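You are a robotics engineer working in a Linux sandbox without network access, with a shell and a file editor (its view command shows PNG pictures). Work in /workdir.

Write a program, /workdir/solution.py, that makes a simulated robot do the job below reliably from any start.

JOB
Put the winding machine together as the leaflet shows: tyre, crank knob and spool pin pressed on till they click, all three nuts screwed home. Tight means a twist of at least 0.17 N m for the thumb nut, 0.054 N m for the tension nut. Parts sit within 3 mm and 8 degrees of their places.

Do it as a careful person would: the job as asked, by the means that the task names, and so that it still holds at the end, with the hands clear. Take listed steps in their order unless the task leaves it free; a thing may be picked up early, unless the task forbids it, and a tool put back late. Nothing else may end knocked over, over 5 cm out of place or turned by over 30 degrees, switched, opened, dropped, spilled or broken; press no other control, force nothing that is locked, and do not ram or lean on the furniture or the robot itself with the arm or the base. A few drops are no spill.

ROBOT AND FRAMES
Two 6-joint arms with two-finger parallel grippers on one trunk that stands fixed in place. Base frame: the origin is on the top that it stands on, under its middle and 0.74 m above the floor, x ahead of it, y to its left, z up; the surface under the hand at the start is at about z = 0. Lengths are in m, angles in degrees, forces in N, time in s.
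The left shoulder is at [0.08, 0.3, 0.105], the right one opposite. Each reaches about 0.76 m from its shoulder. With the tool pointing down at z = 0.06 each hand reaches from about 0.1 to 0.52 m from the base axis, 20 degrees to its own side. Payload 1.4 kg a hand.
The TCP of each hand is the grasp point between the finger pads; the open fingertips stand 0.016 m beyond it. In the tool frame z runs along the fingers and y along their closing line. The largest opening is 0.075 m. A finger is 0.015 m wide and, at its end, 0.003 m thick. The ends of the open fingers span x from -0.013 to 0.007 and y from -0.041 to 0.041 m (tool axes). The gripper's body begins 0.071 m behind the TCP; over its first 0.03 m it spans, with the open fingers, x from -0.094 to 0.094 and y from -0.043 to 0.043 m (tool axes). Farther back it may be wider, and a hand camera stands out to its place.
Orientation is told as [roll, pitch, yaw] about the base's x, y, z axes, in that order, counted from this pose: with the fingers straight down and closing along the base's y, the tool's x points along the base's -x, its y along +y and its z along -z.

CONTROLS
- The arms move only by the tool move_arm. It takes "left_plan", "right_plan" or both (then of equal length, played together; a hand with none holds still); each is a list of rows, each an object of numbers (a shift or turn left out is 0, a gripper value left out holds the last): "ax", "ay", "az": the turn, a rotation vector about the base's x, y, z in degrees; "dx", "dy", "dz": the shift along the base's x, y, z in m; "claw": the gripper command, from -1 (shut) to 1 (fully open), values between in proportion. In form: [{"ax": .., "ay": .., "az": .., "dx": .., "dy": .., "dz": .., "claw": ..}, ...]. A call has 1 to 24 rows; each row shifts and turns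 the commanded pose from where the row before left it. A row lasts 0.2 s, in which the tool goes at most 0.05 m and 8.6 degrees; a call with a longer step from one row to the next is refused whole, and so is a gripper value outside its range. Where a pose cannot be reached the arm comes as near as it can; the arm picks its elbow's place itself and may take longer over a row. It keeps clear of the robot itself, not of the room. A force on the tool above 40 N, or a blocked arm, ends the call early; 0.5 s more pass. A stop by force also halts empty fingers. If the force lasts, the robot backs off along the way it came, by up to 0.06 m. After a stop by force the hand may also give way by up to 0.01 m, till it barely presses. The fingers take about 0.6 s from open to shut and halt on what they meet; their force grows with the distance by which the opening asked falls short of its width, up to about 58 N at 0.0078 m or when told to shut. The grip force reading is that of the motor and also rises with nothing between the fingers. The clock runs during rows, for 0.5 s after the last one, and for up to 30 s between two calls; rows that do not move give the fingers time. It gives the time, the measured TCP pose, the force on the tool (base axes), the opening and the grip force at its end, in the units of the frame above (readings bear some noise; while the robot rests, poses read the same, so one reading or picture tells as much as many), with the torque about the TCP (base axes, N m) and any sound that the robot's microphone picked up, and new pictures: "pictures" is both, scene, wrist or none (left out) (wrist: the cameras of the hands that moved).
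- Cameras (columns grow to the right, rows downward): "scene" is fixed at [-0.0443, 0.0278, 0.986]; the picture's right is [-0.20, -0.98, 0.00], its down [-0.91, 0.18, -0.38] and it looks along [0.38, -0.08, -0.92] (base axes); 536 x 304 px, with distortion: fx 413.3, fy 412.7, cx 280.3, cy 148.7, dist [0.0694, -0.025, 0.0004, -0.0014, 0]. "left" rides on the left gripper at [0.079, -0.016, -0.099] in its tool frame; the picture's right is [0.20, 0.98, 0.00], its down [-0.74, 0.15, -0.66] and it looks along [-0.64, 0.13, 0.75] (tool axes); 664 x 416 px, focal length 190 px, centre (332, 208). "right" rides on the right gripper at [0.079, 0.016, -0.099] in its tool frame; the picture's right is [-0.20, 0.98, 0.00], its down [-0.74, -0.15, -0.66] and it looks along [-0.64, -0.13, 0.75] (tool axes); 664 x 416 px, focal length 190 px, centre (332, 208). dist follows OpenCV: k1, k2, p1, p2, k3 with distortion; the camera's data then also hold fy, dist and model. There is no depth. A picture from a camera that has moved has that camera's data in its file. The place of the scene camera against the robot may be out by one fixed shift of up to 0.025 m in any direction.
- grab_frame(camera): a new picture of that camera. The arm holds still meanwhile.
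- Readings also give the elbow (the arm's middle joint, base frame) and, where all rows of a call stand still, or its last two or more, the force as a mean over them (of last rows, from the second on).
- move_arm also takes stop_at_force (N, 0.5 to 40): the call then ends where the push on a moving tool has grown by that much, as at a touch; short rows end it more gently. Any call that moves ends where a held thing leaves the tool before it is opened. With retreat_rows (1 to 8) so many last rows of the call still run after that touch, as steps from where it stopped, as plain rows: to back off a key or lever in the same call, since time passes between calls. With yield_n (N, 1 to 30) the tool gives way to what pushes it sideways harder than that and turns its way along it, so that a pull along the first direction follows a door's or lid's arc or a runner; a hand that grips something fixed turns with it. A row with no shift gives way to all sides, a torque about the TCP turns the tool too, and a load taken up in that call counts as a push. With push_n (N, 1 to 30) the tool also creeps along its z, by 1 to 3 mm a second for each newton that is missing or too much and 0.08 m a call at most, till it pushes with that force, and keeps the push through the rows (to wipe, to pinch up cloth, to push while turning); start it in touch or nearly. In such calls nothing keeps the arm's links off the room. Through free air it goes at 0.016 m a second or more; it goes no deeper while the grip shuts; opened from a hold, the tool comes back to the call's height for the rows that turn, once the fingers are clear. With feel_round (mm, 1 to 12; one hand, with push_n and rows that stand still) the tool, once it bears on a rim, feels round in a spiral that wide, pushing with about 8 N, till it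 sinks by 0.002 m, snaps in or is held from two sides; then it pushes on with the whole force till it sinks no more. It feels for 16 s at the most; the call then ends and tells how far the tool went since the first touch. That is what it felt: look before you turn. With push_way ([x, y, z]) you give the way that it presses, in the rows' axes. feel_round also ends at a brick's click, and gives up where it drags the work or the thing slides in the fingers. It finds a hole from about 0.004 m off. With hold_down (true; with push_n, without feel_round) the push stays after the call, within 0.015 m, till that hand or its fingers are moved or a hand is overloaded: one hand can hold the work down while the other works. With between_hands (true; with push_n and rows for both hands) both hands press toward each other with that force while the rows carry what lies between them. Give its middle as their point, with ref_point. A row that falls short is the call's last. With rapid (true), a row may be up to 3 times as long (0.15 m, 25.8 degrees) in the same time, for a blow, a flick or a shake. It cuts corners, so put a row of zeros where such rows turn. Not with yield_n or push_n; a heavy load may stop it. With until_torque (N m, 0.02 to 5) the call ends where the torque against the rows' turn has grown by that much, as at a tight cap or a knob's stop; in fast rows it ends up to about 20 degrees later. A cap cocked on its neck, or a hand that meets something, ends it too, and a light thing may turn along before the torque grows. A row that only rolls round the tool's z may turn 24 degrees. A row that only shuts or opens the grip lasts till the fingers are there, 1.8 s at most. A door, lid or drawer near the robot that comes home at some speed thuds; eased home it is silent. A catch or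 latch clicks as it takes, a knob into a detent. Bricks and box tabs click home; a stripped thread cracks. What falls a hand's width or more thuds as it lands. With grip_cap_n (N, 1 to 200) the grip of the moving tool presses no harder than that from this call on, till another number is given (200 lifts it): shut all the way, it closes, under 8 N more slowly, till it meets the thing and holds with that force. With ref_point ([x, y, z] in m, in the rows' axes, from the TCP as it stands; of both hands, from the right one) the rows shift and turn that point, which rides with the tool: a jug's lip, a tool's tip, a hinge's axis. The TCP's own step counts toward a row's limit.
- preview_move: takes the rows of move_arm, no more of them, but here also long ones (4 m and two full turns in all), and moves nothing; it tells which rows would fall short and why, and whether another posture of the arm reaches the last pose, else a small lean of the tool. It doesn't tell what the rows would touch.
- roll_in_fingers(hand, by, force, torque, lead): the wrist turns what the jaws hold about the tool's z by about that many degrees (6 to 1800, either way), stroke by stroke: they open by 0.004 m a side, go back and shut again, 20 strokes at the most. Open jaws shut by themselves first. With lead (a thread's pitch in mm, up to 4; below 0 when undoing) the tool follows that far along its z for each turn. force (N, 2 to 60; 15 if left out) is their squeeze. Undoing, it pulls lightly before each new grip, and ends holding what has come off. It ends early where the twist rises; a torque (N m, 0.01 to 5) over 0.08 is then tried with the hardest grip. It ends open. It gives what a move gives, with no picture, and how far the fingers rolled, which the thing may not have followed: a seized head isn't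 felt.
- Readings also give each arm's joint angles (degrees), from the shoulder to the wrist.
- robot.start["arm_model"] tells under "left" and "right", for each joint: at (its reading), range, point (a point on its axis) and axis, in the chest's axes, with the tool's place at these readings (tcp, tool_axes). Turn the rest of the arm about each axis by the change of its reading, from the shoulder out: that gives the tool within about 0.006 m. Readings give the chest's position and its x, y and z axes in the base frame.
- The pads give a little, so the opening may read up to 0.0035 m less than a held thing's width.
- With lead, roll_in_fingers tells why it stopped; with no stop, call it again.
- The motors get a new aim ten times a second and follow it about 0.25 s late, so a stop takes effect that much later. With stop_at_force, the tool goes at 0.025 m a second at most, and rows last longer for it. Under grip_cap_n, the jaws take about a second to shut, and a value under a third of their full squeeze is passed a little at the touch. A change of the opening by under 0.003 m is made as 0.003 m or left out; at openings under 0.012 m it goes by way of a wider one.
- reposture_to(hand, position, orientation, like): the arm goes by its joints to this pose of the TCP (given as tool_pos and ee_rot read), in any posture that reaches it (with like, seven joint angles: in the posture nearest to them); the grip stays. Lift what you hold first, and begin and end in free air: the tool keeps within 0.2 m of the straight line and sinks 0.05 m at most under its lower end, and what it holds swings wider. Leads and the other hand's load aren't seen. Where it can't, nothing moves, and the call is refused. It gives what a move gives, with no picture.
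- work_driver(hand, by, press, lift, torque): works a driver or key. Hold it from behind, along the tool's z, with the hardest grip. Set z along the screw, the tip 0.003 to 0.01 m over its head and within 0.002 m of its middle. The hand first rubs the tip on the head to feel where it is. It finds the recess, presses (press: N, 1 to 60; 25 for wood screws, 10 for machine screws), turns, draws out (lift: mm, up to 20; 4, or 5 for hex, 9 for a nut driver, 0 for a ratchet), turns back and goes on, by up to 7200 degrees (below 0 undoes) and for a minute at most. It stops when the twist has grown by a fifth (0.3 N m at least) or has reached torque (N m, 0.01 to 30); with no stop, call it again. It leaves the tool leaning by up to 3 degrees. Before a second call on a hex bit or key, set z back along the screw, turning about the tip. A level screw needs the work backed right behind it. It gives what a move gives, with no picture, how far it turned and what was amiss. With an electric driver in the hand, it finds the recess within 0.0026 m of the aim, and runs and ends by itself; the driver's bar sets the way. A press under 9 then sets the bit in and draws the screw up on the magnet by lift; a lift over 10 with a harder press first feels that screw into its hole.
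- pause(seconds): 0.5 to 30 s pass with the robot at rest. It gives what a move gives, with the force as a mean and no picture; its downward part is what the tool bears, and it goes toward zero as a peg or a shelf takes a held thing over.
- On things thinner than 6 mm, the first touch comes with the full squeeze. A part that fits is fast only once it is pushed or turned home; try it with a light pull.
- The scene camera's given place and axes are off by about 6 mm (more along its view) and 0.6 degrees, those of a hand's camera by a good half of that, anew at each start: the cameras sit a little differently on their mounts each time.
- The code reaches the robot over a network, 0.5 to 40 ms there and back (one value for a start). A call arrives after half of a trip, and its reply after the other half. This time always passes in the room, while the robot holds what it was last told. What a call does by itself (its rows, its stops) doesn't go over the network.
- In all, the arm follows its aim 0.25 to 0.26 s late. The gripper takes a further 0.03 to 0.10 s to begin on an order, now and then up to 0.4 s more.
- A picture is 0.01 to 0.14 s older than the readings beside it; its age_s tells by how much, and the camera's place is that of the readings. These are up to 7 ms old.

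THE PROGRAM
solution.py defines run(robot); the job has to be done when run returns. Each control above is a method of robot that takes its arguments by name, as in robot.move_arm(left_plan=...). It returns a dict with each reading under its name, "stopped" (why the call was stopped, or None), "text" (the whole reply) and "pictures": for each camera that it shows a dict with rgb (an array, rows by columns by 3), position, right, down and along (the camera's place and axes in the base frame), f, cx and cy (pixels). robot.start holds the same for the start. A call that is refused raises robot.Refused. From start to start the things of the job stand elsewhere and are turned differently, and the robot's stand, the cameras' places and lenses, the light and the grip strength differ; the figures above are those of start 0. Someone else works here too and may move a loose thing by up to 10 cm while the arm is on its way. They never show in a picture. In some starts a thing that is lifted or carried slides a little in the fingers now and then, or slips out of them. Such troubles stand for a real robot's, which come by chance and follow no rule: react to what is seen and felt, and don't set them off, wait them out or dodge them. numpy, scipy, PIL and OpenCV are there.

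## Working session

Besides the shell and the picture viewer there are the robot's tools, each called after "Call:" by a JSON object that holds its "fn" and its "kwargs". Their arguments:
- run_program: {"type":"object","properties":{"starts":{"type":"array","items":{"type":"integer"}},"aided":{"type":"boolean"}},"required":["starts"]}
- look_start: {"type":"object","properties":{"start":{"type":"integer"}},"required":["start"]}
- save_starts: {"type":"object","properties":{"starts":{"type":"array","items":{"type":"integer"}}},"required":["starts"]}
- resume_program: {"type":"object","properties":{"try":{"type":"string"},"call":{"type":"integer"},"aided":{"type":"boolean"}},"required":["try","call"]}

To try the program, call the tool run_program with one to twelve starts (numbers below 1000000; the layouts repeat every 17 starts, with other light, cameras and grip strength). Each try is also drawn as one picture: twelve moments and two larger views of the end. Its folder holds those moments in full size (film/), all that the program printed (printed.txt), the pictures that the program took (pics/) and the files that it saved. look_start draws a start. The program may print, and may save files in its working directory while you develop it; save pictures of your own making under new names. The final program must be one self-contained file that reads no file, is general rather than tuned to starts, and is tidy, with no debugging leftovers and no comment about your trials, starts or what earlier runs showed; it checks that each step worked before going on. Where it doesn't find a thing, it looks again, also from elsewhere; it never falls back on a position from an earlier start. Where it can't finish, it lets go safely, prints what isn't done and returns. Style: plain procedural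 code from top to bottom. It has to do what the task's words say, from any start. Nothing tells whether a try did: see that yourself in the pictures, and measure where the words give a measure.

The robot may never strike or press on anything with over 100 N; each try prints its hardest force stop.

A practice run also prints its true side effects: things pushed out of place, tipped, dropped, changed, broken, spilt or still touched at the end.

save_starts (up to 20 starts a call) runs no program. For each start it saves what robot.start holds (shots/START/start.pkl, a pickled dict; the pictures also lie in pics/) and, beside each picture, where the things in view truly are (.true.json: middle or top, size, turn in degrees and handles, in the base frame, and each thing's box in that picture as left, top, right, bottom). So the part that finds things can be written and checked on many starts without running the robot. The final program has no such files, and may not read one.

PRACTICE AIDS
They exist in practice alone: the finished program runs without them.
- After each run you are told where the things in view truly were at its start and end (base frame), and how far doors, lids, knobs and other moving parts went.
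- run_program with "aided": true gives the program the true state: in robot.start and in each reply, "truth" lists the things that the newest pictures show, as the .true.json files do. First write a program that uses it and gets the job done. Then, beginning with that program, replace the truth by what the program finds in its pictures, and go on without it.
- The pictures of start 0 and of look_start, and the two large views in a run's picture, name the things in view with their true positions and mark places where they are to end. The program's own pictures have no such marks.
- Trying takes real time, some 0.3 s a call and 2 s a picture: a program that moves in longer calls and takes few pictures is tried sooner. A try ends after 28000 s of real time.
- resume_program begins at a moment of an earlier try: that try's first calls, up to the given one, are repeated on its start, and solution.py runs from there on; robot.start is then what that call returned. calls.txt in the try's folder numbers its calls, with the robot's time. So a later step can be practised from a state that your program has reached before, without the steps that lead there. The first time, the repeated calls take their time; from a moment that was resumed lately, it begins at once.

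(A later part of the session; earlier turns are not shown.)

```bash
cd /workdir; awk '/===== thumb nut sim 51/{f=1} f' runs/025_start4/log.txt | sed -n '18,48p' | sed "s/'push_way.*}/}/" | cut -c1-250; for s in 0 1 2 4 6 9 10 11 13 14 15 16; do echo "-$s" $(grep "^DRAG\|^SLID" runs/025_start$s/log.txt | sed -E 's/^DRAG (\([^)]*\)) (\[[^]]*\]).*spare ([-0-9]+)[.0-9]* ([-0-9]+)[.0-9]* ([-0-9]+).*/D\1\2 \3>\4 gap\5/; s/^SLID (\[[^]]*\]) ([-0-9]+).*/S\1 =\2;/' | tr -s ' ' | tr '\n' ' '); done
```

```text
  #406 t532.8 r  n12 d[-200.2  197.    31.7] -> p[129.4  25.8  80.5] F[1 1 1] T[-0.05, 0.05, -0.03] w24.1 g24  
  #407 t533.5 r  n1 d[ -1.4  -1.4 -12.8] -> p[129.  24.  73.] F[0 3 5] T[0.05, -0.05, 0.0] w23.9 g24  
  #408 t534.4 r  n1 d[-1.1  0.3 -6. ] -> p[128.5  24.1  72.7] F[ 0 -3  4] T[0.11, 0.0, 0.08] w23.9 g23  
  shot 106 r
  HELD merit 0.50 found 0.64 [ 0.1  0.2 18. ] axis [-2.6  0. ]
  base found 0.60 [ 6.3  4.1  2.2 -1.1  0.1  0.2]
  #410 t535.5 r  n1 d[ 5.7  5.  -3.9] -> p[130.5  24.2  72.5] F[-1  5 10] T[-0.1, -0.07, -0.03] w23.9 g24  
  #411 t536.4 r  n1 d[ 4.3  5.  -3.1] -> p[131.   24.6  72.5] F[-1  3 11] T[-0.14, -0.06, -0.08] w23.9 g24  
  #412 t537.1 r  n1 d[ 3.7  4.5 -3.1] -> p[131.3  24.2  71.2] F[-4 -2 11] T[-0.13, -0.01, -0.04] w23.9 g23  
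  #413 t537.8 r  n1 d[ 3.3  4.8 -2.1] -> p[133.7  28.   65.4] F[-2 -3  8] T[-0.13, 0.16, -0.04] w24.1 g24  
  #414 t538.5 r  n1 d[1.4 0.9 3.3] -> p[134.1  28.   65.3] F[-3 -5  7] T[0.02, -0.04, -0.01] w23.9 g23  
TRY thumb nut (0, 0) start [-0.7 -0.8 -4.1 -0.4  0.7 -0.2]
  #415 t540.9 r  n9 d[0. 0. 0.] {'push_n': 5, }-> p[134.1  28.   65.3] F[-3 -4  7] T[0.03, 0.0, 0.02] w23.9 g23  
  first push to 10.3
  #416 t543.8 r  n12 d[0. 0. 0.] {'push_n': 6, }-> p[134.1  28.1  65.1] F[-2 -3 10] T[0.01, -0.02, 0.03] w23.9 g23  
  pushed to 10.1 (want < 7.5 of 11.4) [-0.7 -0.7 10.1 -0.3  1.  -0.2]
  #417 t544.5 r  n1 d[-0.1  0.5  7.7] -> p[134.2  28.   65.5] F[-3 -6  3] T[0.06, -0.02, 0.0] w23.9 g23  
  #418 t545.2 r  n1 d[-0.   0.2  2.6] -> p[134.2  28.   65.6] F[-4 -8  1] T[0.11, -0.02, -0.01] w23.9 g23  
  #419 t545.9 r  n1 d[-0.1  0.5  8.2] -> p[134.3  28.   65.9] F[-3 -6 -1] T[0.15, 0.02, 0.0] w23.9 g23  
  #420 t546.6 r  n1 d[-0.2  0.5  7.9] -> p[133.8  28.5  66.3] F[-3 -9 -6] T[0.03, 0.13, 0.07] w23.9 g24  
  #421 t547.4 r  n1 d[0.9 1.1 3.6] -> p[134.3  28.2  66.8] F[ 0  1 -3] T[-0.11, 0.14, 0.04] w23.9 g23  
  shot 107 r
  HELD merit 0.54 found 0.66 [-0.   0.  16.6] axis [-3.5 -0.2]
  base found 0.59 [ 2.1  0.1  4.3 -0.8 -0.  -0.2]
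  #423 t548.2 r  n1 d[2.1 0.9 3.4] -> p[134.2  28.2  67.1] F[ 0  1 -5] T[-0.09, 0.14, 0.01] w23.9 g23  
  #424 t548.9 r  n1 d[1.9 0.9 3.1] -> p[134.3  28.2  67.3] F[-2 -1 -7] T[0.09, 0.17, 0.05] w24.1 g23  
  #425 t549.6 r  n1 d[1.6 1.  3. ] -> p[134.6  28.3  67.2] F[-3 -1 -9] T[-0.08, 0.09, 0.03] w24.1 g24  
  #426 t550.3 r  n1 d[1.4 0.9 3. ] -> p[134.9  28.9  67.5] F[ -5  -5 -11] T[-0.05, 0.1, 0.02] w24.1 g24  
  #427 t551.0 r  n1 d[1.2 0.5 2.8] -> p[135.1  30.4  68.2] F[-5 -6 -4] T[-0.1, 0.16, -0.06] w24.1 g23  
TRY thumb nut (0, 0) start [-1.   0.7 -2.4 -0.   0.1  0.1]
  #428 t553.4 r  n9 d[0. 0. 0.] {'push_n': 5, }-> p[152.2  49.3  65.3] F[0 1 1] T[-0.01, 0.06, -0.04] w24.1 g24  
-0 D(-71.9, -22)[-45. 0. 0.] -3>20 gap26 S[ 7.6 -6.2 0. 0. 0. 2.9] =11; D(82, -22)[ 0. 30. 0.] 11>22 gap22 S[ 5.4 -5. 0. 0. 0. 0.6] =22;
-1 D(-25.5, -22)[-75. -15. 0.] -34>25 gap31 S[ 4.6 -18.4 0. 0. 0. 7.8] =7; D(-25.5, -22)[-15. 15. 0.] 7>26 gap24 S[ 5.2 -1.5 0. 0. 0. 2.2] =22;
-2 D(-25.5, -22)[-165. -30. 0.] -145>-44 gap15 S[ 2.9 10.3 0. 0. 0. 22.8] =-31; D(-25.5, -22)[-30. -15. 0.] -30>-8 gap19 S[2.5 5.3 0. 0. 0. 9.4] =-2; D(26.1, -22)[-15. -15. 0.] -2>9 gap17 S[ 6.4 3.4 0. 0. 0. -3.1] =1; D(82, -22)[-15. -15. 0.] 1>7 gap16 S[5.6 1.6 0. 0. 0. 0.6] =5;
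-4 D(-71.9, -22)[-165. -60. 0.] -146>-0 gap21 S[ 17.4 -25.1 0. 0. 0. 21. ] =-3;
-6 D(-71.9, -22)[-150. 60. 0.] -93>24 gap3 S[ -8.8 -45.7 0. 0. 0. -42.6] =1; D(26.1, -22)[-45. 15. 0.] 1>21 gap13 S[ 5.2 -10. 0. 0. 0. -6.2] =25;
-9 D(-25.5, -22)[-45. 0. 0.] -1>28 gap17 S[ 9. -6.3 0. 0. 0. 4.7] =21;
-10 D(82, -22)[ -75. -105. 0.] -99>24 gap17 S[ 14.2 9.6 0. 0. 0. -19.4] =-13; D(82, -22)[45. 0. 0.] -13>0 gap11 S[-5.8 1.4 0. 0. 0. 2.3] =3; D(-71.9, -22)[-30. -15. 0.] 4>27 gap18 S[2.7 0.4 0. 0. 0. 5.7] =16;
-11 D(26.1, -22)[-105. 0. 0.] -52>22 gap24 S[ 9.3 8.6 0. 0. 0. -12.9] =15;
-13 D(26.1, -22)[-105. 30. 0.] -57>23 gap24 S[-4.3 8.1 0. 0. 0. -1.4] =21;
-14 D(82, -22)[-60. 30. 0.] -85>-32 gap14 S[ 2.9 2.1 0. 0. 0. -3.5] =-32;
-15 D(-25.5, -22)[-165. 30. 0.] -126>-12 gap14 S[ 2.6 -1.6 0. 0. 0. -25.5] =-12; D(26.1, -22)[-30. 30. 0.] -10>22 gap0 S[ -3.5 -10.7 0. 0. 0. -2.9] =18;
-16 D(-71.9, -22)[-60. 105. 0.] -49>24 gap28 S[-13.3 -24.2 0. 0. 0. -16.5] =12; D(82, -22)[ 0. 15. 0.] 12>25 gap29 S[ 3.8 -5.5 0. 0. 0. 1.8] =18;
```

```bash
cd /workdir; wc -l src/*; cat dev/build.py; cat solution.py; cat tmp/patch.py
```

```text
   162 src/p1_geo.py
    79 src/p2_shapes.py
   149 src/p3_see.py
   189 src/p4_arm.py
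   205 src/p5_move.py
   109 src/p6_base.py
   240 src/p7_find.py
   210 src/p8_plan.py
   401 src/p9_handle.py
   277 src/pa_job.py
  2021 total
import glob
def text(): return '\n\n'.join(open(f).read() for f in sorted(glob.glob('/workdir/src/p*.py')))
if __name__=='__main__': open('/workdir/dev/core.py','w').write(text())
import sys; sys.path.insert(0,'/workdir/dev')
from harness import *
import core; attach(core,2000)
core.TIME_LIMIT=1550
orig=core.assemble
def assemble(steps):
    while steps:
        orig(steps)
        if not steps: break
        bad=steps.pop(0); log('FAILED',bad,core.clock()); save(core,'failed'); core.hands_clear()
        if bad[0] in('spindle','wheel','spacer','bar','crank') or H['time']>1500: break
        if bad[0]=='spool pin': steps.pop()
core.assemble=assemble
oi=core.install
def install(thing,*a):
    save(core,'before%03d'%H['calls']); return oi(thing,*a)
core.install=install
def run(robot):
    robot=Proxy(robot)
    try: core.run(robot); core.look(core.cell['arms']['left']); log('END',core.clock())
    except Exception: log(traceback.format_exc())
    save(core)
def sub(path,*pairs):
    s=open('/workdir/src/'+path).read()
    for a,b in pairs:
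        if isinstance(a,tuple): i=s.index(a[0]); j=s.index(a[1],i+1) if a[1] else len(s); s=s[:i]+b+s[j:]
        else:
            assert s.count(a)==1,(path,a,s.count(a)); s=s.replace(a,b)
    open('/workdir/src/'+path,'w').write(s)
```

```bash
cd /workdir; cat src/p9*.py
```

```text
TIME_LIMIT = 2000
NUDGES = [(0, 0), (0, 0), (-1.3, 0), (1.3, 0), (0, 1.5), (0, -1.5), (-2.7, 0), (2.7, 0), (0, 3), (0, -3)]
WIGGLE = [dict(dx=x * MM, dy=y * MM) for x, y in ((2, 0), (-2, 2), (-2, -2), (2, -2), (2, 2), (-2, 2), (-2, -2), (2, -2), (0, 2))] + still(3)
TWISTING_WIGGLE = [dict(row, az=angle) for row, angle in zip(WIGGLE, [3] * 3 + [-3] * 6 + [3] * 3)] + still(3)


def go(arm, T, **options):
    """Goes to a pose, on the way above all that stands on the table."""
    hang = 0
    for tool in (tool_now(arm), T):
        load = [(BODIES[thing['name']], tool @ thing['held']) for thing in [arm['load']] if thing]
        hang = max(hang, tool[2, 3] - outline_points([(HAND, tool)] + finger_frames(tool, 0.04) + load)[:, 2].min())
    return travel(arm, T, outline_points(solids())[:, 2].max() + 12 * MM + hang, **options)


def use(arm, bearing=20):
    """Takes the other arm out of this one's way."""
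    other = other_arm(arm)
    if np.linalg.norm(tool_now(other)[:3, 3] - parking(other, bearing)[:3, 3]) > 0.02:
        go(other, parking(other, bearing))


def parking(arm, bearing=20):
    return pointing(polar(arm, bearing, 0.22, 0.16), bearing * arm['side'])


def facing(arm):
    """The yaw toward which the hand's camera looks."""
    return yaw_of(tool_now(arm) @ frame(R=DOWN))


def two_views(arm, place):
    """Shots of a place from two sides."""
    radius, bearing = radius_from(arm, place), bearing_from(arm, place)
    points = outline_points(solids())
    spot = polar(arm, arm['side'] * bearing, np.interp(radius, (0.18, 0.4, 0.46, 0.7), (0.18, 0.4, 0.42, 0.66)), 0)
    spot[2] = max(55 * MM, points[np.linalg.norm((points - spot)[:, :2], axis=1) < 0.075, 2].max(initial=0) + 12 * MM) + TIP * MM
    first, lean = np.copysign(np.interp(radius, (0.15, 0.17, 0.46, 0.52), (70, 45, 45, 25)), -wrist_roll(arm)), np.interp(radius, (0.42, 0.58), (0, 40))
    views = [frame(spot, turn(Z, bearing) @ turn(Y, -lean) @ turn(Z, aside) @ DOWN) for aside in (first, -first)]
    go(arm, views[0], width=0.06)
    shots = [look(arm)]
    glide(arm, views[1:])
    return shots + [look(arm)]


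def rivals(option, thing):
    """The other things that are thought to lie at an option's place."""
    return [other for other in placed(thing) if np.linalg.norm((option['place'] - place_of(other['name'], other['pose']))[:2]) < 11 * MM]


def ranked(options, thing, shots):
    """The options, the best first: not where another thing shows better, and less so where a grasp has found nothing."""
    kept = []
    for option in options:
        near = nearest_shots(shots, option['place'], 2)
        if not any(other['fitted'] or other['name'] == thing['name'] or examine(near, other['name'], other['pose'])[0] > option['merit']
                   for other in rivals(option, thing)):
            failures = sum(np.linalg.norm(option['place'] - place) < 10 * MM for place in thing['empty'])
            kept.append(dict(option, merit=option['merit'] * 0.75 ** failures))
    return sorted(kept, key=lambda option: -option['merit'])


def refresh(shots, thing):
    """Refits the tray and the loose things next to a thing."""
    place, soft = place_of(thing['name'], thing['pose']), softened(shots)
    for k, (body, T) in enumerate(cell['trays']):
        if by_rim((body, T), place):
            T = search([(shot, body, np.eye(4), shot['hand']) for shot in soft], [T], grid(8, 8, 0, 1))[0]
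            views = [(shot, body, np.eye(4), shot['hand']) for shot in shots]
            cell['trays'][k] = body, settle(views, T, spread_of((1.5, 1.5, 0), (0, 0, 0.5)), (1.5, 1))[0]
    for other in placed(thing):
        if not other['fitted'] and np.linalg.norm(place_of(other['name'], other['pose']) - place) < 0.06:
            T, merit = search([(shot, BODIES[other['name']], np.eye(4), shot['hand']) for shot in soft], [other['pose']], grid(8, 8, 0, 1))
            other['pose'] = T if merit > 0.15 else other['pose']


def close_look(arm, thing, rough, least):
    """Looks for a thing round a rough pose and notes where it lies. Gives the shots, or None if it isn't there."""
    name = thing['name']
    place = place_of(name, rough)
    shots = two_views(arm, place)
    views = [(shot, BODIES[name], np.eye(4), shot['hand']) for shot in softened(shots)]
    merit, T = examine(shots, name, search(views, [rough], grid(12, 12, 2, 2))[0])
    options = [dict(merit=merit, pose=T, place=place_of(name, T))]
    if merit < 0.6 or tilt_of(T) > 1:
        options += sightings_of(shots, tiles_round(shots, place, (0, 0)), name, FALLEN_TILTS if thing['fell'] else USUAL_TILTS.get(name), 2)
    options = ranked(options, thing, shots)
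    print('LOOK', name, [(round(float(o['merit']), 2), (o['place'] * 1e3).round(1), round(tilt_of(o['pose']))) for o in options[:2]], check(name))  #D
    if not options or options[0]['merit'] < least:
        return None
    for other in rivals(options[0], thing):
        other['pose'] = None
    thing['pose'] = options[0]['pose']
    refresh(shots, thing)
    return shots


def seek(arm, thing, shots, tilts):
    """The likeliest poses of a thing on an arm's side of the table, each at another place."""
    name, roughs = thing['name'], []
    options = ranked(sightings_of(shots, tiles_round(shots, np.r_[0.28, 0.22 * arm['side'], 0], (240, 300)), name, tilts, 8), thing, shots)
    print('SEEK', name, tilts, [(round(float(o['merit']), 2), (o['place'] * 1e3).round()) for o in options[:4]], check(name))  #D
    for option in options:
        fresh = all(np.linalg.norm(option['place'] - place_of(name, rough)) > 25 * MM for rough in roughs)
        roughs += [option['pose']] * int(fresh and option['merit'] > max(0.15, 0.6 * options[0]['merit']))
    return roughs[:3]


def other_arm(arm):
    return next(other for other in cell['arms'].values() if other is not arm)


def locate(thing, helper):
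    """Finds a thing where it was last seen, else on its side of the table, else on the other.

    Gives the arm that is to take it (its own, unless that is too far off or needs a helper) and that arm's shots; or None."""
    own, other = thing['arm'], other_arm(thing['arm'])
    usual = FALLEN_TILTS if thing['fell'] else USUAL_TILTS.get(thing['name'])
    for viewer, tilts, least in ((None, None, 0.22), (own, usual, 0.27), (other, usual, 0.3), (own, FALLEN_TILTS, 0.2)):
        roughs = [] if thing['pose'] is None else [thing['pose']]
        if cell['time'] > TIME_LIMIT:
            break
        if viewer is not None:
            thing.update(pose=None, fell=tilts == FALLEN_TILTS)
            use(viewer)
            roughs = seek(viewer, thing, survey(viewer), tilts)
        for rough in roughs:
            near, far = (radius_from(arm, place_of(thing['name'], rough)) for arm in (own, other))
            arm = other if near > max(0.5, far) or helper and near < 0.14 and far < 0.66 else own
            use(arm, 60 if arm is other and near < 0.14 else 20)
            shots = close_look(arm, thing, rough, least)
            if shots:
                return arm, shots
    return None


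def watch_load(arm, shot, shift):
    """Refits how the load sits in the fingers, given how far (mm) it may have shifted; False if it is gone."""
    thing, axes = arm['load'], shot['tool'][:3, :3]
    T, turned = shot['tool'] @ thing['held'], np.kron(np.eye(2), axes)
    views = [(shot, BODIES[thing['name']], np.eye(4), shot['hand'])]
    shifts = np.vstack([grid(4, 0.5, 0, 0.5), grid(0, 0.5, 6, 0.5)] if shift[2] > shift[0] else [grid(4, 1, 0, 0.5)]) @ axes.T
    guess, merit = search(views, [T], shifts)
    if merit < 0.45:
        pads = carry(shot['tool'], 10 * MM * Z)
        tipped, better = search(views, [nudged(T, np.r_[0, 0, 0, np.radians(angle) * axes[:, 1]], pads) for angle in range(-40, 41, 4)], shifts)
        if better > max(1.25 * merit, 0.4 * (abs(thing['held'][2, 2]) > 0.98)):
            T, guess, merit = tipped, tipped, better
    spread = turned @ spread_of(shift, (0.7, 2, 2 if thing['name'] in KEYED else 0.01)) @ turned.T
    T, _, found = settle(views, T, spread, (1.5, 1, 1, 1), guess)
    if found > 0.33:
        thing['held'] = inv(shot['tool']) @ T
    print('  HELD merit %.2f found %.2f' % (merit, found), (inv(shot['tool']) @ T)[:3, 3] * 1e3, 'axis', np.degrees((inv(shot['tool']) @ T)[:2, 2]))  #D
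    return holding(arm)


def holding(arm):
    """Whether the fingers still hold their load; if not, it is to be looked for below them."""
    thing = arm['load']
    if thing and abs(arm['width'] - thing['width']) > 2.5 * MM + 0.1 * thing['width']:
        print('LOST', thing['name'], arm['width'], check(thing['name']))  #D
        thing.update(pose=frame(tool_now(arm)[:3, 3] * [1, 1, 0]), fell=True)
        arm['load'] = None
    return arm['load'] is not None


def pick(arm, thing, way, shots):
    """Takes a thing in the planned way and lifts it; False if that fails."""
    name, (width, _, _, squeeze) = thing['name'], GRIPS[way['grip']]
    body, grip, hover = BODIES[name], inv(way['pose']) @ way['tool'], way['hover']
    go(arm, raised(way['tool'], hover), width=max(way['opening'] + 10 * MM, 0.045))
    shots = shots + [look(arm)]
    views = [(shot, body, np.eye(4), shot['hand']) for shot in shots]
    loose = 0.01 if tilt_of(way['pose']) < 1 else 3
    pose = settle(views, way['pose'], spread_of(1.5, (loose, loose, 3 if name in KEYED else loose)), (2, 1.5, 1), wobble=spread_of(0.4, 0.15))[0]
    pose = max([pose, search(views[-1:], [pose], grid(5, 5, 0, 0.7))[0]], key=lambda T: likeness(shots[-1:], name, T) * (1.2 if T is pose else 1))
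    pose = settle(views[-1:], pose, spread_of((1.5, 1.5, 0.2), 0.01), (1.5, 1))[0]
    merit = likeness(shots[-1:], name, pose)
    print('PICK', name, 'merit %.2f' % merit, (pose - way['pose'])[:3, 3] * 1e3, {k: round(float(v) * (1e3 if k in ('rise', 'opening') else 1), 1) for k, v in way.items() if k not in ('tool', 'pose', 'grip', 'point')}, 'yaw', round(yaw_of(way['tool'] @ frame(R=DOWN))))  #D
    if merit < 0.12:
        thing['empty'].append(place_of(name, pose))
        return False
    tool = pose @ grip
    glide(arm, [raised(tool, hover - 6)], width=way['opening'])
    glide(arm, [raised(tool, 4)], 0.012)
    arrive(arm, tool, tries=3)
    miss = twist_between(tool, tool_now(arm))[:3] / MM
    print('  miss', miss)  #D
    if np.linalg.norm(miss) < 4:
        set_jaws(arm, 0, grip_cap_n=squeeze)
    if abs(arm['width'] - width * MM) > 2 * MM + 0.06 * width * MM:
        thing['empty'].append(place_of(name, pose))
        set_jaws(arm, way['opening'])
        ease_off(arm)
        go_up(arm, 25)
        return False
    held = inv(tool_now(arm)) @ pose
    held[1:3, 3] -= carry(held, way['point'])[1], GRIP_CREEP * MM
    if name in ON_STANDS and outline_points([(body, pose)])[:, 2].min() > 9.5 * MM:
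        cell['stands'].append((body, raised(pose, -6 * (name == 'bar'))))
    thing.update(pose=None, held=held, width=arm['width'], empty=[], shunned=[])
    arm['load'] = thing
    go_up(arm, 22)
    return holding(arm) and watch_load(arm, look(arm), (2, 0.5, 0.5))


def let_go(arm, gap):
    """Takes the push off the load and opens the fingers by a gap (mm)."""
    thing = arm['load']
    thing['pose'], arm['load'] = tool_now(arm) @ thing['held'], None
    ease_off(arm)
    set_jaws(arm, arm['width'] + gap * MM)


def set_down(arm):
    """Sets the load down on a free spot."""
    thing = arm['load']
    thing['rests'] += 1
    tool = plan_rest(arm, thing)
    print('REST', None if tool is None else ((tool @ thing['held'])[:3, 3] * 1e3, tilt_of(tool @ thing['held']), tool[2, :3]))  #D
    thing['fell'] = tool is None
    if thing['fell']:
        spot = free_spots(arm, thing['arm'])[0]
        tool = pointing(spot + 45 * MM * Z, bearing_from(arm, spot))
    go(arm, raised(tool, 20))
    if holding(arm):
        glide(arm, [raised(tool, 5)], 0.012)
        push(arm, 3, still(18 if thing['fell'] else 7))
        let_go(arm, 14)
        go_up(arm, 35)


def fetch(thing, seat):
    """Gets a thing upright into a hand, standing it up or turning it first if need be. Gives the arm, or None."""
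    for _ in range(9):
        arm, shots = locate(thing, len(thing['shunned']) % 2) or (None, None)
        if arm is None:
            return None
        way = plan_grasp(arm, thing, seat)
        if way is None or not pick(arm, thing, way, shots):
            print('NOT PICKED', thing['name'], way is None)  #D
            thing['shunned'].append(way['tool'] if way else np.eye(4))
        elif way['direct'] and abs(thing['held'][0, 2]) < 0.12 and arm is thing['arm']:
            return arm
        else:
            set_down(arm)
    return None


def base_in(shot, screens=()):
    """The base's pose as a shot shows it; None if it isn't about where it was."""
    base, screens = cell['places'][-1], shot['hand'] + list(screens) + fitted_bodies()
    views, green = [(shot, BASE, np.eye(4), screens)], [(green_only(shot), DECK_TOP, np.eye(4), screens)]
    spread = spread_of((4, 4, 3), (0.7, 0.7, 1.5))
    guesses = [base, search([(softened([shot])[0], BASE, np.eye(4), screens)], [base], grid(6, 6, 6, 1.5))[0],
               settle(green, base, spread, (10, 6, 4, 3, 2))[0]]
    pose, _, found = max((settle(views, base, spread, (2, 1.5, 1, 1), guess) for guess in guesses), key=lambda fit: fit[2])
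    if found < 0.45:
        spread = spread_of((10, 10, 3), (0.7, 0.7, 5))
        rough = settle(green, base, spread, (20, 14, 10, 6, 3, 2))[0]
        pose, _, found = max((pose, None, found), settle(views, base, spread, guess=rough), key=lambda fit: fit[2])
    print('  base found %.2f' % found, twist_between(base, pose) * [1e3, 1e3, 1e3, 57, 57, 57])  #D
    if found < 0.33:
        return None
    if np.linalg.norm(twist_between(base, pose) * [1, 1, 0, 0, 0, 0.1]) > 3 * MM:
        move_base(pose)
    return pose


def follow_crank(shot, base, knob):
    """Moves the knob's seat to where a shot shows the crank's pin."""
    crank = next(thing for thing in placed() if thing['name'] == 'crank')
    T = base @ inv(cell['places'][-1]) @ crank['pose']
    views = [(shot, BODIES['crank'], np.eye(4), shot['hand'] + [(BODIES['knob'], shot['tool'] @ knob['held'])])]
    T, merit = search(views, [T @ frame(R=turn(Z, yaw)) for yaw in range(-30, 31, 2)], grid(0.6, 0.6, 1.2))
    T, _, found = settle(views, T, spread_of((0.4, 0.4, 0.6), (1, 1, 2)), (1.5, 1, 1))
    print('  crank merit %.2f found %.2f yaw %.1f' % (merit, found, yaw_of(inv(base) @ T)), carry(inv(base) @ T, np.r_[CRANK_THROW, 0, 19] * MM) * 1e3, check('crank', True))  #D
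    if found > 0.25:
        crank['pose'] = cell['places'][-1] @ inv(base) @ T
        knob['seat'][:2, 3] = carry(inv(base) @ T, np.r_[CRANK_THROW, 0, 19] * MM)[:2]


def height_over(arm, seat):
    """How far (mm) the load's foot is above a seat."""
    return ((tool_now(arm) @ arm['load']['held'])[2, 3] - seat[2, 3]) / MM


def press_held(arm, seat):
    """Presses the load home, harder till it clicks."""
    clicks = cell['clicks']
    for force in (22, 30):
        if holding(arm) and cell['clicks'] == clicks:
            push(arm, force, still(12))
            print('  PRESS', force, height_over(arm, seat), cell['clicks'] - clicks)  #D


def press_knob(arm, seat):
    """Presses the knob home, leaning with the crank as that tips on its square, and sets both upright again."""
    out, clicks = seat[:3, :3] @ (arm['load']['seat'][:3, 3] - np.r_[POSTS['wheel'], 0] * MM) * [1, 1, 0], cell['clicks']
    pivot, hinge = seat[:3, 3] - out + 9 * MM * (unit(out) - Z), cross(Z, unit(out))
    level = raised(tool_now(arm), -height_over(arm, seat))
    for lean, force in ((19, 22), (19, 30), (22, 30), (0, None)):
        if force is None or holding(arm) and cell['clicks'] == clicks:
            leant = nudged(level, np.r_[0, 0, 0, np.radians(lean) * hinge], pivot)
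            ease_off(arm)
            glide(arm, [leant], 0.005)
            arrive(arm, leant, 1.5 * MM, 2)
            if force:
                push(arm, force, still(12), turn(hinge, lean) @ -Z)
            print('  PRESS', lean, force, cell['clicks'] - clicks, twist_between(leant, tool_now(arm)) * [1e3, 1e3, 1e3, 57, 57, 57])  #D


def work_down(arm, seat, entry, low):
    """Pushes the load down from over its post's top (mm over the seat) to below a height, wiggling or pressing it where it sticks."""
    name, clicks = arm['load']['name'], cell['clicks']
    push(arm, 5, still((entry - low) / 2.2 + 8))
    if not holding(arm):
        return False
    height = height_over(arm, seat)
    print('  first push to %.1f' % height)  #D
    if name == 'knob':
        if -7 < height < 6:
            press_knob(arm, seat)
        return cell['clicks'] > clicks
    if name == 'spool pin':
        press_held(arm, seat)
    elif name == 'crank' and low < height < entry + 2:
        push(arm, 6, TWISTING_WIGGLE)
    elif 5.5 < height < entry if name in TWISTS else low < height < entry - 3.5:
        push(arm, 6, WIGGLE)
    return holding(arm) and (cell['clicks'] > clicks or -7 < height_over(arm, seat) < low)


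def lower_on(arm, entry, low):
    """Brings the load over its seat, and down its post from one height over that seat (mm) to below another.

    Gives the seat as last seen, or None."""
    thing, yaw = arm['load'], None
    name = thing['name']

    def aim():
        return seat @ inv(thing['held']) if name in KEYED else tool_for(seat, thing['held'], yaw)

    for attempt, nudge in enumerate(NUDGES):
        if yaw is None:
            seat = cell['places'][-1] @ thing['seat']
            yaw = 0 if name in KEYED else plan_yaw(arm, thing, seat, entry + 3)
            if yaw is None:
                return None
            go(arm, raised(aim(), entry + 11))
        if not holding(arm):
            return None
        arrive(arm, raised(aim(), entry + 4), 2.5 * MM, 2)
        shot = look(arm)
        if not watch_load(arm, shot, (1.5, 0.4, 0.7) if attempt else (0.7, 0.4, 1.5)) or abs(thing['held'][0, 2]) > 0.15:
            return None
        base = base_in(shot, [(BODIES[name], shot['tool'] @ thing['held'])])
        if base is None:
            yaw = None
            if not find_base(arm):
                return None
            continue
        if name == 'knob':
            follow_crank(shot, base, thing)
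        seat = frame((base @ thing['seat'])[:3, 3], turn(Z, yaw_of(base @ thing['seat'])))
        goal = aim() @ frame(np.r_[nudge, 0] * MM)
        arrive(arm, raised(goal, entry + 3), 0.8 * MM, 5)
        print('TRY', name, nudge, 'start', twist_between(raised(goal, entry + 3), tool_now(arm)) * [1e3, 1e3, 1e3, 57, 57, 57])  #D
        down = work_down(arm, seat, entry, low)
        if not holding(arm):
            return None
        print('  pushed to %.1f (want < %.1f of %.1f)' % (height_over(arm, seat), low, entry), twist_between(goal, tool_now(arm)) * [1e3, 1e3, 1e3, 57, 57, 57])  #D
        if down:
            return seat
        height = height_over(arm, seat)
        if abs(height - entry) < 4 and name not in KEYED + PRESS_FITS:
            # The load stands on its post, which tells how far along the camera's line of sight it really is.
            sight = thing['held'][:3, 3] - camera_on_tool(arm)[:3, 3]
            thing['held'][:3, 3] += 0.7 * sight / sight[2] * (height - entry + 0.3) * MM
        ease_off(arm)
        go_up(arm, entry + 7 - height)
    return None


def height_seen(arm, thing):
    """Looks how far (mm) above its seat a thing sits on the base, and notes its pose; None if it isn't there."""
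    body, thing['pose'] = BODIES[thing['name']], cell['places'][-1] @ thing['seat']
    for attempt in range(3):
        if attempt:
            go(arm, pointing(thing['pose'][:3, 3] * [1, 1, 0] + 0.115 * Z, bearing_from(arm, thing['pose'][:3, 3]) + 100 * attempt - 150), width=0.06)
        shot = look(arm)
        base = base_in(shot, [(body, cell['places'][-1] @ thing['seat'])])
        if base is not None:
            seat = base @ thing['seat']
            poses = [seat @ frame(R=turn(Z, yaw)) for yaw in (range(-16, 17, 2) if thing['name'] == 'crank' else [0])]
            T, merit = search([(shot, body, np.eye(4), shot['hand'] + fitted_bodies())], poses, grid(0.8, 0.8, 9, 0.4) + 6 * MM * Z)
            print('SEEN', thing['name'], 'merit %.2f' % merit, (T - seat)[:3, 3] * 1e3, check(thing['name'], True))  #D
            if merit > 0.2:
                thing['pose'] = cell['places'][-1] @ inv(base) @ T
                return (T - seat)[2, 3] / MM
    return None
```

```bash
cd /workdir; cat src/pa*.py
```

```text
PARTS = {'left': ['spindle', 'tyre', 'disc', 'disc', 'tension nut', 'knob', 'spool pin', 'bobbin', 'spool'],
         'right': ['wheel', 'spacer', 'spacer', 'bar', 'thumb nut', 'thumb nut', 'crank']}
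KNOB_POST = POSTS['wheel'][0] + CRANK_THROW, POSTS['wheel'][1]
BAR_MIDDLE = np.mean([POSTS['first'], POSTS['second']], 0)
# In the leaflet's order: the part, its place on the base, the heights (mm) of its seat and of the top of its post,
# and how near (mm) to its seat it has to get before it is let go, pressed or turned.
STEPS = [('spindle', POSTS['spindle'], 13.6, 29.2, 4), ('tyre', POSTS['spindle'], 15.6, 60, 14), ('wheel', POSTS['wheel'], 13.6, 29.2, 3),
         ('spacer', POSTS['first'], 13.6, 53, 5), ('spacer', POSTS['second'], 13.6, 53, 5), ('bar', BAR_MIDDLE, 33.6, 60, 3),
         ('thumb nut', POSTS['first'], 41.6, 53, 7.5), ('thumb nut', POSTS['second'], 41.6, 53, 7.5),
         ('disc', POSTS['tension'], 21.6, 44.6, 4), ('disc', POSTS['tension'], 27.6, 44.6, 4), ('tension nut', POSTS['tension'], 33.6, 44.6, 8.6),
         ('crank', POSTS['wheel'], 49.6, 60, 3), ('knob', KNOB_POST, 58.6, 68.6, 4), ('spool pin', POSTS['stub'], 13.6, 21.2, 3.5),
         ('bobbin', POSTS['spindle'], 45.6, 60, 4), ('spool', POSTS['stub'], 25.6, 70.6, 6)]
# For pressing a part from above: the opening of the fingers, and the height (mm) over its foot at which they bear on it.
PRESS_SPOTS = {'tyre': (17.5, 10), 'spool pin': (11, 11.7)}
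CLICKERS = ('tyre', 'knob', 'spool pin')
STROKE = 110
FOOT_SPREAD = 0.095


def reach_to_spare(T):
    """By how much (m) the arms outreach the worst of the seats, with the base at T."""
    spare = []
    for name, post, _, entry, _ in STEPS:
        place = carry(T, np.r_[post, 0] * MM)
        height = entry + 5 + GRIPS[name][1] - GRIPS[name][2] + TIP
        arm = cell['arms']['left' if name in PARTS['left'] else 'right']
        spare += [np.interp(height, (30, 80, 100, 120), (0.46, 0.43, 0.4, 0.37)) - radius_from(arm, place), np.linalg.norm(place) - 0.14]
    return min(spare)


def dragged(base, post, way):
    """The poses that the base goes through as one of its posts is dragged some way."""
    poses = [base]
    for _ in range(6):
        lever = cross(Z, poses[-1][:3, :3] @ np.r_[post, 0] * MM) / FOOT_SPREAD
        pull = way / 6 - lever * (lever @ way / 6) / (1 + lever @ lever)
        poses.append(nudged(poses[-1], np.r_[pull, 0, 0, lever @ pull / FOOT_SPREAD]))
    return poses


def plan_drag(base):
    """The short, free drag that best brings all seats within reach, as (post, way); None if none helps."""
    points = outline_points(solids()[1:])[::2]
    drags = [(POSTS[name], way) for name in ('first', 'second', 'spindle', 'wheel') for way in grid(165, 120, 0, 15) if way[0] < 0.05]
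    paths = [dragged(base, *drag) for drag in drags]
    gains = np.array([min(reach_to_spare(path[-1]), 0.025) - reach_to_spare(base) for path in paths])
    costs = [np.linalg.norm(twist_between(base, path[-1]) * [0.5, 1, 0, 0, 0, 0.06]) / 8 for path in paths]
    for k in np.argsort(costs - gains):
        gaps = [(abs(carry(inv(pose), points)[:, :2]) - np.array(DECK_OUTLINE[2]) * MM).max(1).min() for pose in paths[k]]
        ends = np.array([carry(paths[k][end], np.r_[drags[k][0], 0] * MM) for end in (0, -1)])
        in_reach = min(radius_from(arm, ends).max() for arm in cell['arms'].values()) < 0.44 and np.linalg.norm(ends[1]) > 0.17
        if gains[k] > 5 * MM and in_reach and min(gaps) >= min(gaps[0] - MM, 14 * MM):
            print('DRAG', drags[k][0], drags[k][1] * 1e3, twist_between(base, paths[k][-1]) * [1e3, 1e3, 1e3, 57, 57, 57], 'spare', reach_to_spare(base) * 1e3, reach_to_spare(paths[k][-1]) * 1e3, min(gaps) * 1e3)  #D
            return drags[k]
    return None


def drag_base(post, way):
    """Takes the base by a post and drags that post some way."""
    base, spot = cell['places'][-1], np.r_[post, DECK + 4 + TIP] * MM
    path, start = dragged(base, post, way), carry(base, spot)
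    arm = min(cell['arms'].values(), key=lambda arm: radius_from(arm, np.array([start, start + way])).max())
    yaw = bearing_from(arm, start)
    use(arm)
    go(arm, raised(pointing(start, yaw), 45), width=0.035)
    seen = base_in(look(arm))
    if seen is not None:
        glide(arm, [raised(pointing(carry(seen, spot), yaw), 4)], 0.015)
        arrive(arm, pointing(carry(seen, spot), yaw), 1.5 * MM)
        set_jaws(arm, 0, grip_cap_n=200)
        lag, goal = twist_between(arm['reading'], arm['aim']), tool_now(arm)[:3, 3] + way
        for _ in range(5):
            left = (goal - tool_now(arm)[:3, 3]) * [1, 1, 0]
            if np.linalg.norm(left) < 4 * MM or not 3 * MM < arm['width'] < 8 * MM:
                break
            count = int(np.linalg.norm(left) / (8 * MM)) + 1
            send(arm, [dict(dx=left[0] / count, dy=left[1] / count)] * count)
        # The soft arm trails its command by centimetres: take that back before letting go.
        back = (lag - twist_between(arm['reading'], arm['aim']))[:3]
        send(arm, [dict(zip(ROW_KEYS, (back / 6).tolist()))] * 6)
        set_jaws(arm, 0.035)
        go_up(arm, 50)
        move_base(path[-1])
    found = find_base(arm)
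    print('SLID', twist_between(path[-1], cell['places'][-1]) * [1e3, 1e3, 1e3, 57, 57, 57], reach_to_spare(cell['places'][-1]) * 1e3)  #D
    learn_arm(arm, CALIBRATION_STATIONS[1:3])
    return found


def settle_base():
    """Slides the base to where both arms reach their seats; False if it is lost from sight."""
    for _ in range(4):
        drag = plan_drag(cell['places'][-1]) if reach_to_spare(cell['places'][-1]) < 15 * MM else None
        if drag is None:
            break
        if not drag_base(*drag):
            return False
    return True


def press_on_top(arm, seat, name):
    """Presses a part down with the fingertips, harder till it clicks."""
    (opening, top), clicks = PRESS_SPOTS[name], cell['clicks']
    above = pointing(seat[:3, 3] + (top + 9 + TIP) * MM * Z, facing(arm))
    glide(arm, [above], 0.012)
    arrive(arm, above, 2 * MM)
    set_jaws(arm, opening * MM, grip_cap_n=10)
    arrive(arm, above)
    for force in (5, 22, 30):
        if cell['clicks'] == clicks and tool_now(arm)[2, 3] > above[2, 3] - 13 * MM:
            push(arm, force, still(10))
            print('  PRESS', force, (tool_now(arm)[2, 3] - seat[2, 3]) / MM - TIP - top, cell['clicks'] - clicks)  #D
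    ease_off(arm)
    go_up(arm, 8)
    set_jaws(arm, 0.035)


def screw_home(arm, seat, name):
    """Turns a nut down its thread in quick, light strokes and then in a slow, firm one; True once it takes its twist."""
    (width, height, bite, _), (twist, squeeze) = GRIPS[name], TWISTS[name]
    place, seated = seat[:3, 3] + (height - bite + TIP + 1) * MM * Z, False
    for _ in range(24):
        roll_to(arm, -STROKE, width=(width + 8) * MM)
        arrive(arm, pointing(place, facing(arm)), 2 * MM, 2)
        set_jaws(arm, 0, grip_cap_n=squeeze if seated else 12)
        if abs(arm['width'] - width * MM) > 2.5 * MM:
            break
        if not seated:
            seated = bool(roll_to(arm, STROKE, until_torque=0.07)['stopped'])
        elif roll_to(arm, 70 - STROKE, 3, until_torque=twist)['stopped']:
            set_jaws(arm, (width + 8) * MM)
            return True
        else:
            seated = False
    set_jaws(arm, (width + 8) * MM)
    return False


def seat_again(arm, seat, thing):
    """Takes a loose part where it has stuck and wiggles it down."""
    opening = arm['width']
    glide(arm, [raised(tool_for(seat, thing['held'], facing(arm)), (thing['pose'] - seat)[2, 3] / MM + 2)], 0.012)
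    set_jaws(arm, 0, grip_cap_n=GRIPS[thing['name']][3])
    push(arm, 8, WIGGLE)
    ease_off(arm)
    set_jaws(arm, opening)


def square_yaw(arm):
    """How the wheel's square stands on the base, in degrees."""
    wheel = next(other for other in placed() if other['name'] == 'wheel')
    square = shape(loft((35.6, box(-4.5, 4.5, -4.5, 4.5)), (44.5, box(-4.5, 4.5, -4.5, 4.5)), (46, box(-3.5, 3.5, -3.5, 3.5)), step=0.8))
    yaws, merits = np.arange(-45, 45, 3), 0
    use(arm)
    for shot in two_views(arm, wheel['pose'][:3, 3]):
        base = base_in(shot)
        axis = (cell['places'][-1] if base is None else base) @ wheel['seat']
        merits += np.array([search([(shot, square, np.eye(4), shot['hand'])], [axis @ frame(R=turn(Z, yaw))], grid(1.2, 1.2, 0.4, 0.4))[1] for yaw in yaws])
    print('SQUARE', yaws[merits.argmax()], merits.max(), merits.min(), check('wheel', True))  #D
    return yaws[merits.argmax()]


def install(thing, post, height, top, low):
    """Fetches a thing and fits it to the base; True once it is fast and seen to sit there."""
    name = thing['name']
    for _ in range(4):
        yaw = square_yaw(thing['arm']) if name == 'crank' else 0
        thing['seat'] = frame(np.r_[post, height] * MM, turn(Z, yaw))
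        arm = fetch(thing, cell['places'][-1] @ thing['seat'])
        if arm is None:
            return False
        clicks = cell['clicks']
        seat = lower_on(arm, top - height, low)
        if seat is None:
            if arm['load']:
                set_down(arm)
            continue
        if name == 'crank':
            ease_off(arm)
            glide(arm, [nudged(tool_now(arm), np.r_[0, 0, 0, 0, 0, -np.radians(yaw)], seat[:3, 3])])
            thing['seat'][:3, :3] = np.eye(3)
        if name in TWISTS:
            ease_off(arm)
            roll_to(arm, STROKE, until_torque=0.07)
        let_go(arm, 8)
        for attempt in range(3):
            if name in PRESS_SPOTS and cell['clicks'] == clicks:
                press_on_top(arm, seat, name)
            elif attempt and name not in TWISTS:
                seat_again(arm, seat, thing)
            fast = screw_home(arm, seat, name) if name in TWISTS else name not in CLICKERS or cell['clicks'] > clicks
            go_up(arm, 22)
            above = height_seen(arm, thing)
            if above is None and not (fast and (name in TWISTS or name in CLICKERS)):
                break
            if fast and (above or 0) < 2.2:
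                thing['fitted'] = True
                return True
        else:
            return False
        thing['fell'] = True
    return False


def new_thing(name, arm, pose):
    return dict(name=name, arm=arm, pose=pose, fitted=False, fell=False, rests=0, empty=[], shunned=[])


def take_stock(arm):
    """Finds the tray and the parts on an arm's side."""
    use(arm)
    shots, names = survey(arm), list(PARTS[arm['hand']])
    tray = find_tray(shots, arm['side'])
    cell['trays'] += [tray] if tray else []
    middle = np.r_[0.32, tray[1][1, 3] if tray else 0.25 * arm['side'], 0]
    print('TRAY', None if tray is None else (tray[1][:3, 3] * 1e3, yaw_of(tray[1]), tray[0]['edges'][:, :2].max(0) * 1e3))  #D
    off_foot = [tile for tile in tiles_round(shots, middle, (240, 180)) if (abs(tile[0] - arm['points'][0])[:2] > (0.05, 0.11)).any()]
    for option in identify(shots, off_foot, names):
        cell['things'].append(new_thing(option['name'], arm, option['pose']))
        names.remove(option['name'])
        print('STOCK', option['name'], round(option['merit'], 2), (option['place'] * 1e3).round(), round(tilt_of(option['pose'])))  #D
    cell['things'] += [new_thing(name, arm, None) for name in names]


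def get_ready():
    """Learns the arms, and finds the base and the parts; False if the base isn't found."""
    arms = list(cell['arms'].values())
    for arm in arms:
        measure_mount(arm, shot_from(arm, cell['robot'].start['pictures'][arm['hand']]))
    for arm in arms:
        found = find_base(arm)
        travel(arm, parking(arm))
        if found:
            break
    else:
        return False
    for arm in arms:
        use(arm)
        learn_arm(arm, CALIBRATION_STATIONS)
    for arm in arms[::-1]:
        take_stock(arm)
    return True


def assemble(steps):
    """Fits the parts in order, taking each step off the list once it is done."""
    while steps:
        name, *seat = steps[0]
        loose = [thing for thing in cell['things'] if thing['name'] == name and not thing['fitted']]
        print('=====', name, clock())  #D
        if not install(min(loose, key=lambda thing: thing['pose'] is None), *seat):
            return
        steps.pop(0)


def hands_clear():
    """Sets down what is still held, and parks both arms with open hands."""
    for arm in sorted(cell['arms'].values(), key=lambda arm: -radius_from(arm, tool_now(arm)[:3, 3])):
        if holding(arm):
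            set_down(arm)
        ease_off(arm)
        set_jaws(arm, min(arm['width'] + 10 * MM, 0.075))
        travel(arm, parking(arm), 0.125)


def run(robot):
    cv2.setNumThreads(1)
    cell.update(robot=robot, places=[], trays=[], stands=[], things=[], arms={hand: new_arm(robot.start, hand) for hand in PARTS})
    take_readings(robot.start)
    steps = list(STEPS)
    try:
        if get_ready() and settle_base():
            assemble(steps)
    except robot.Refused as refusal:
        print('A move was refused:', refusal)
    hands_clear()
    print('Not done: ' + ', '.join(step[0] for step in steps) if steps else 'The winding machine is together.')
```

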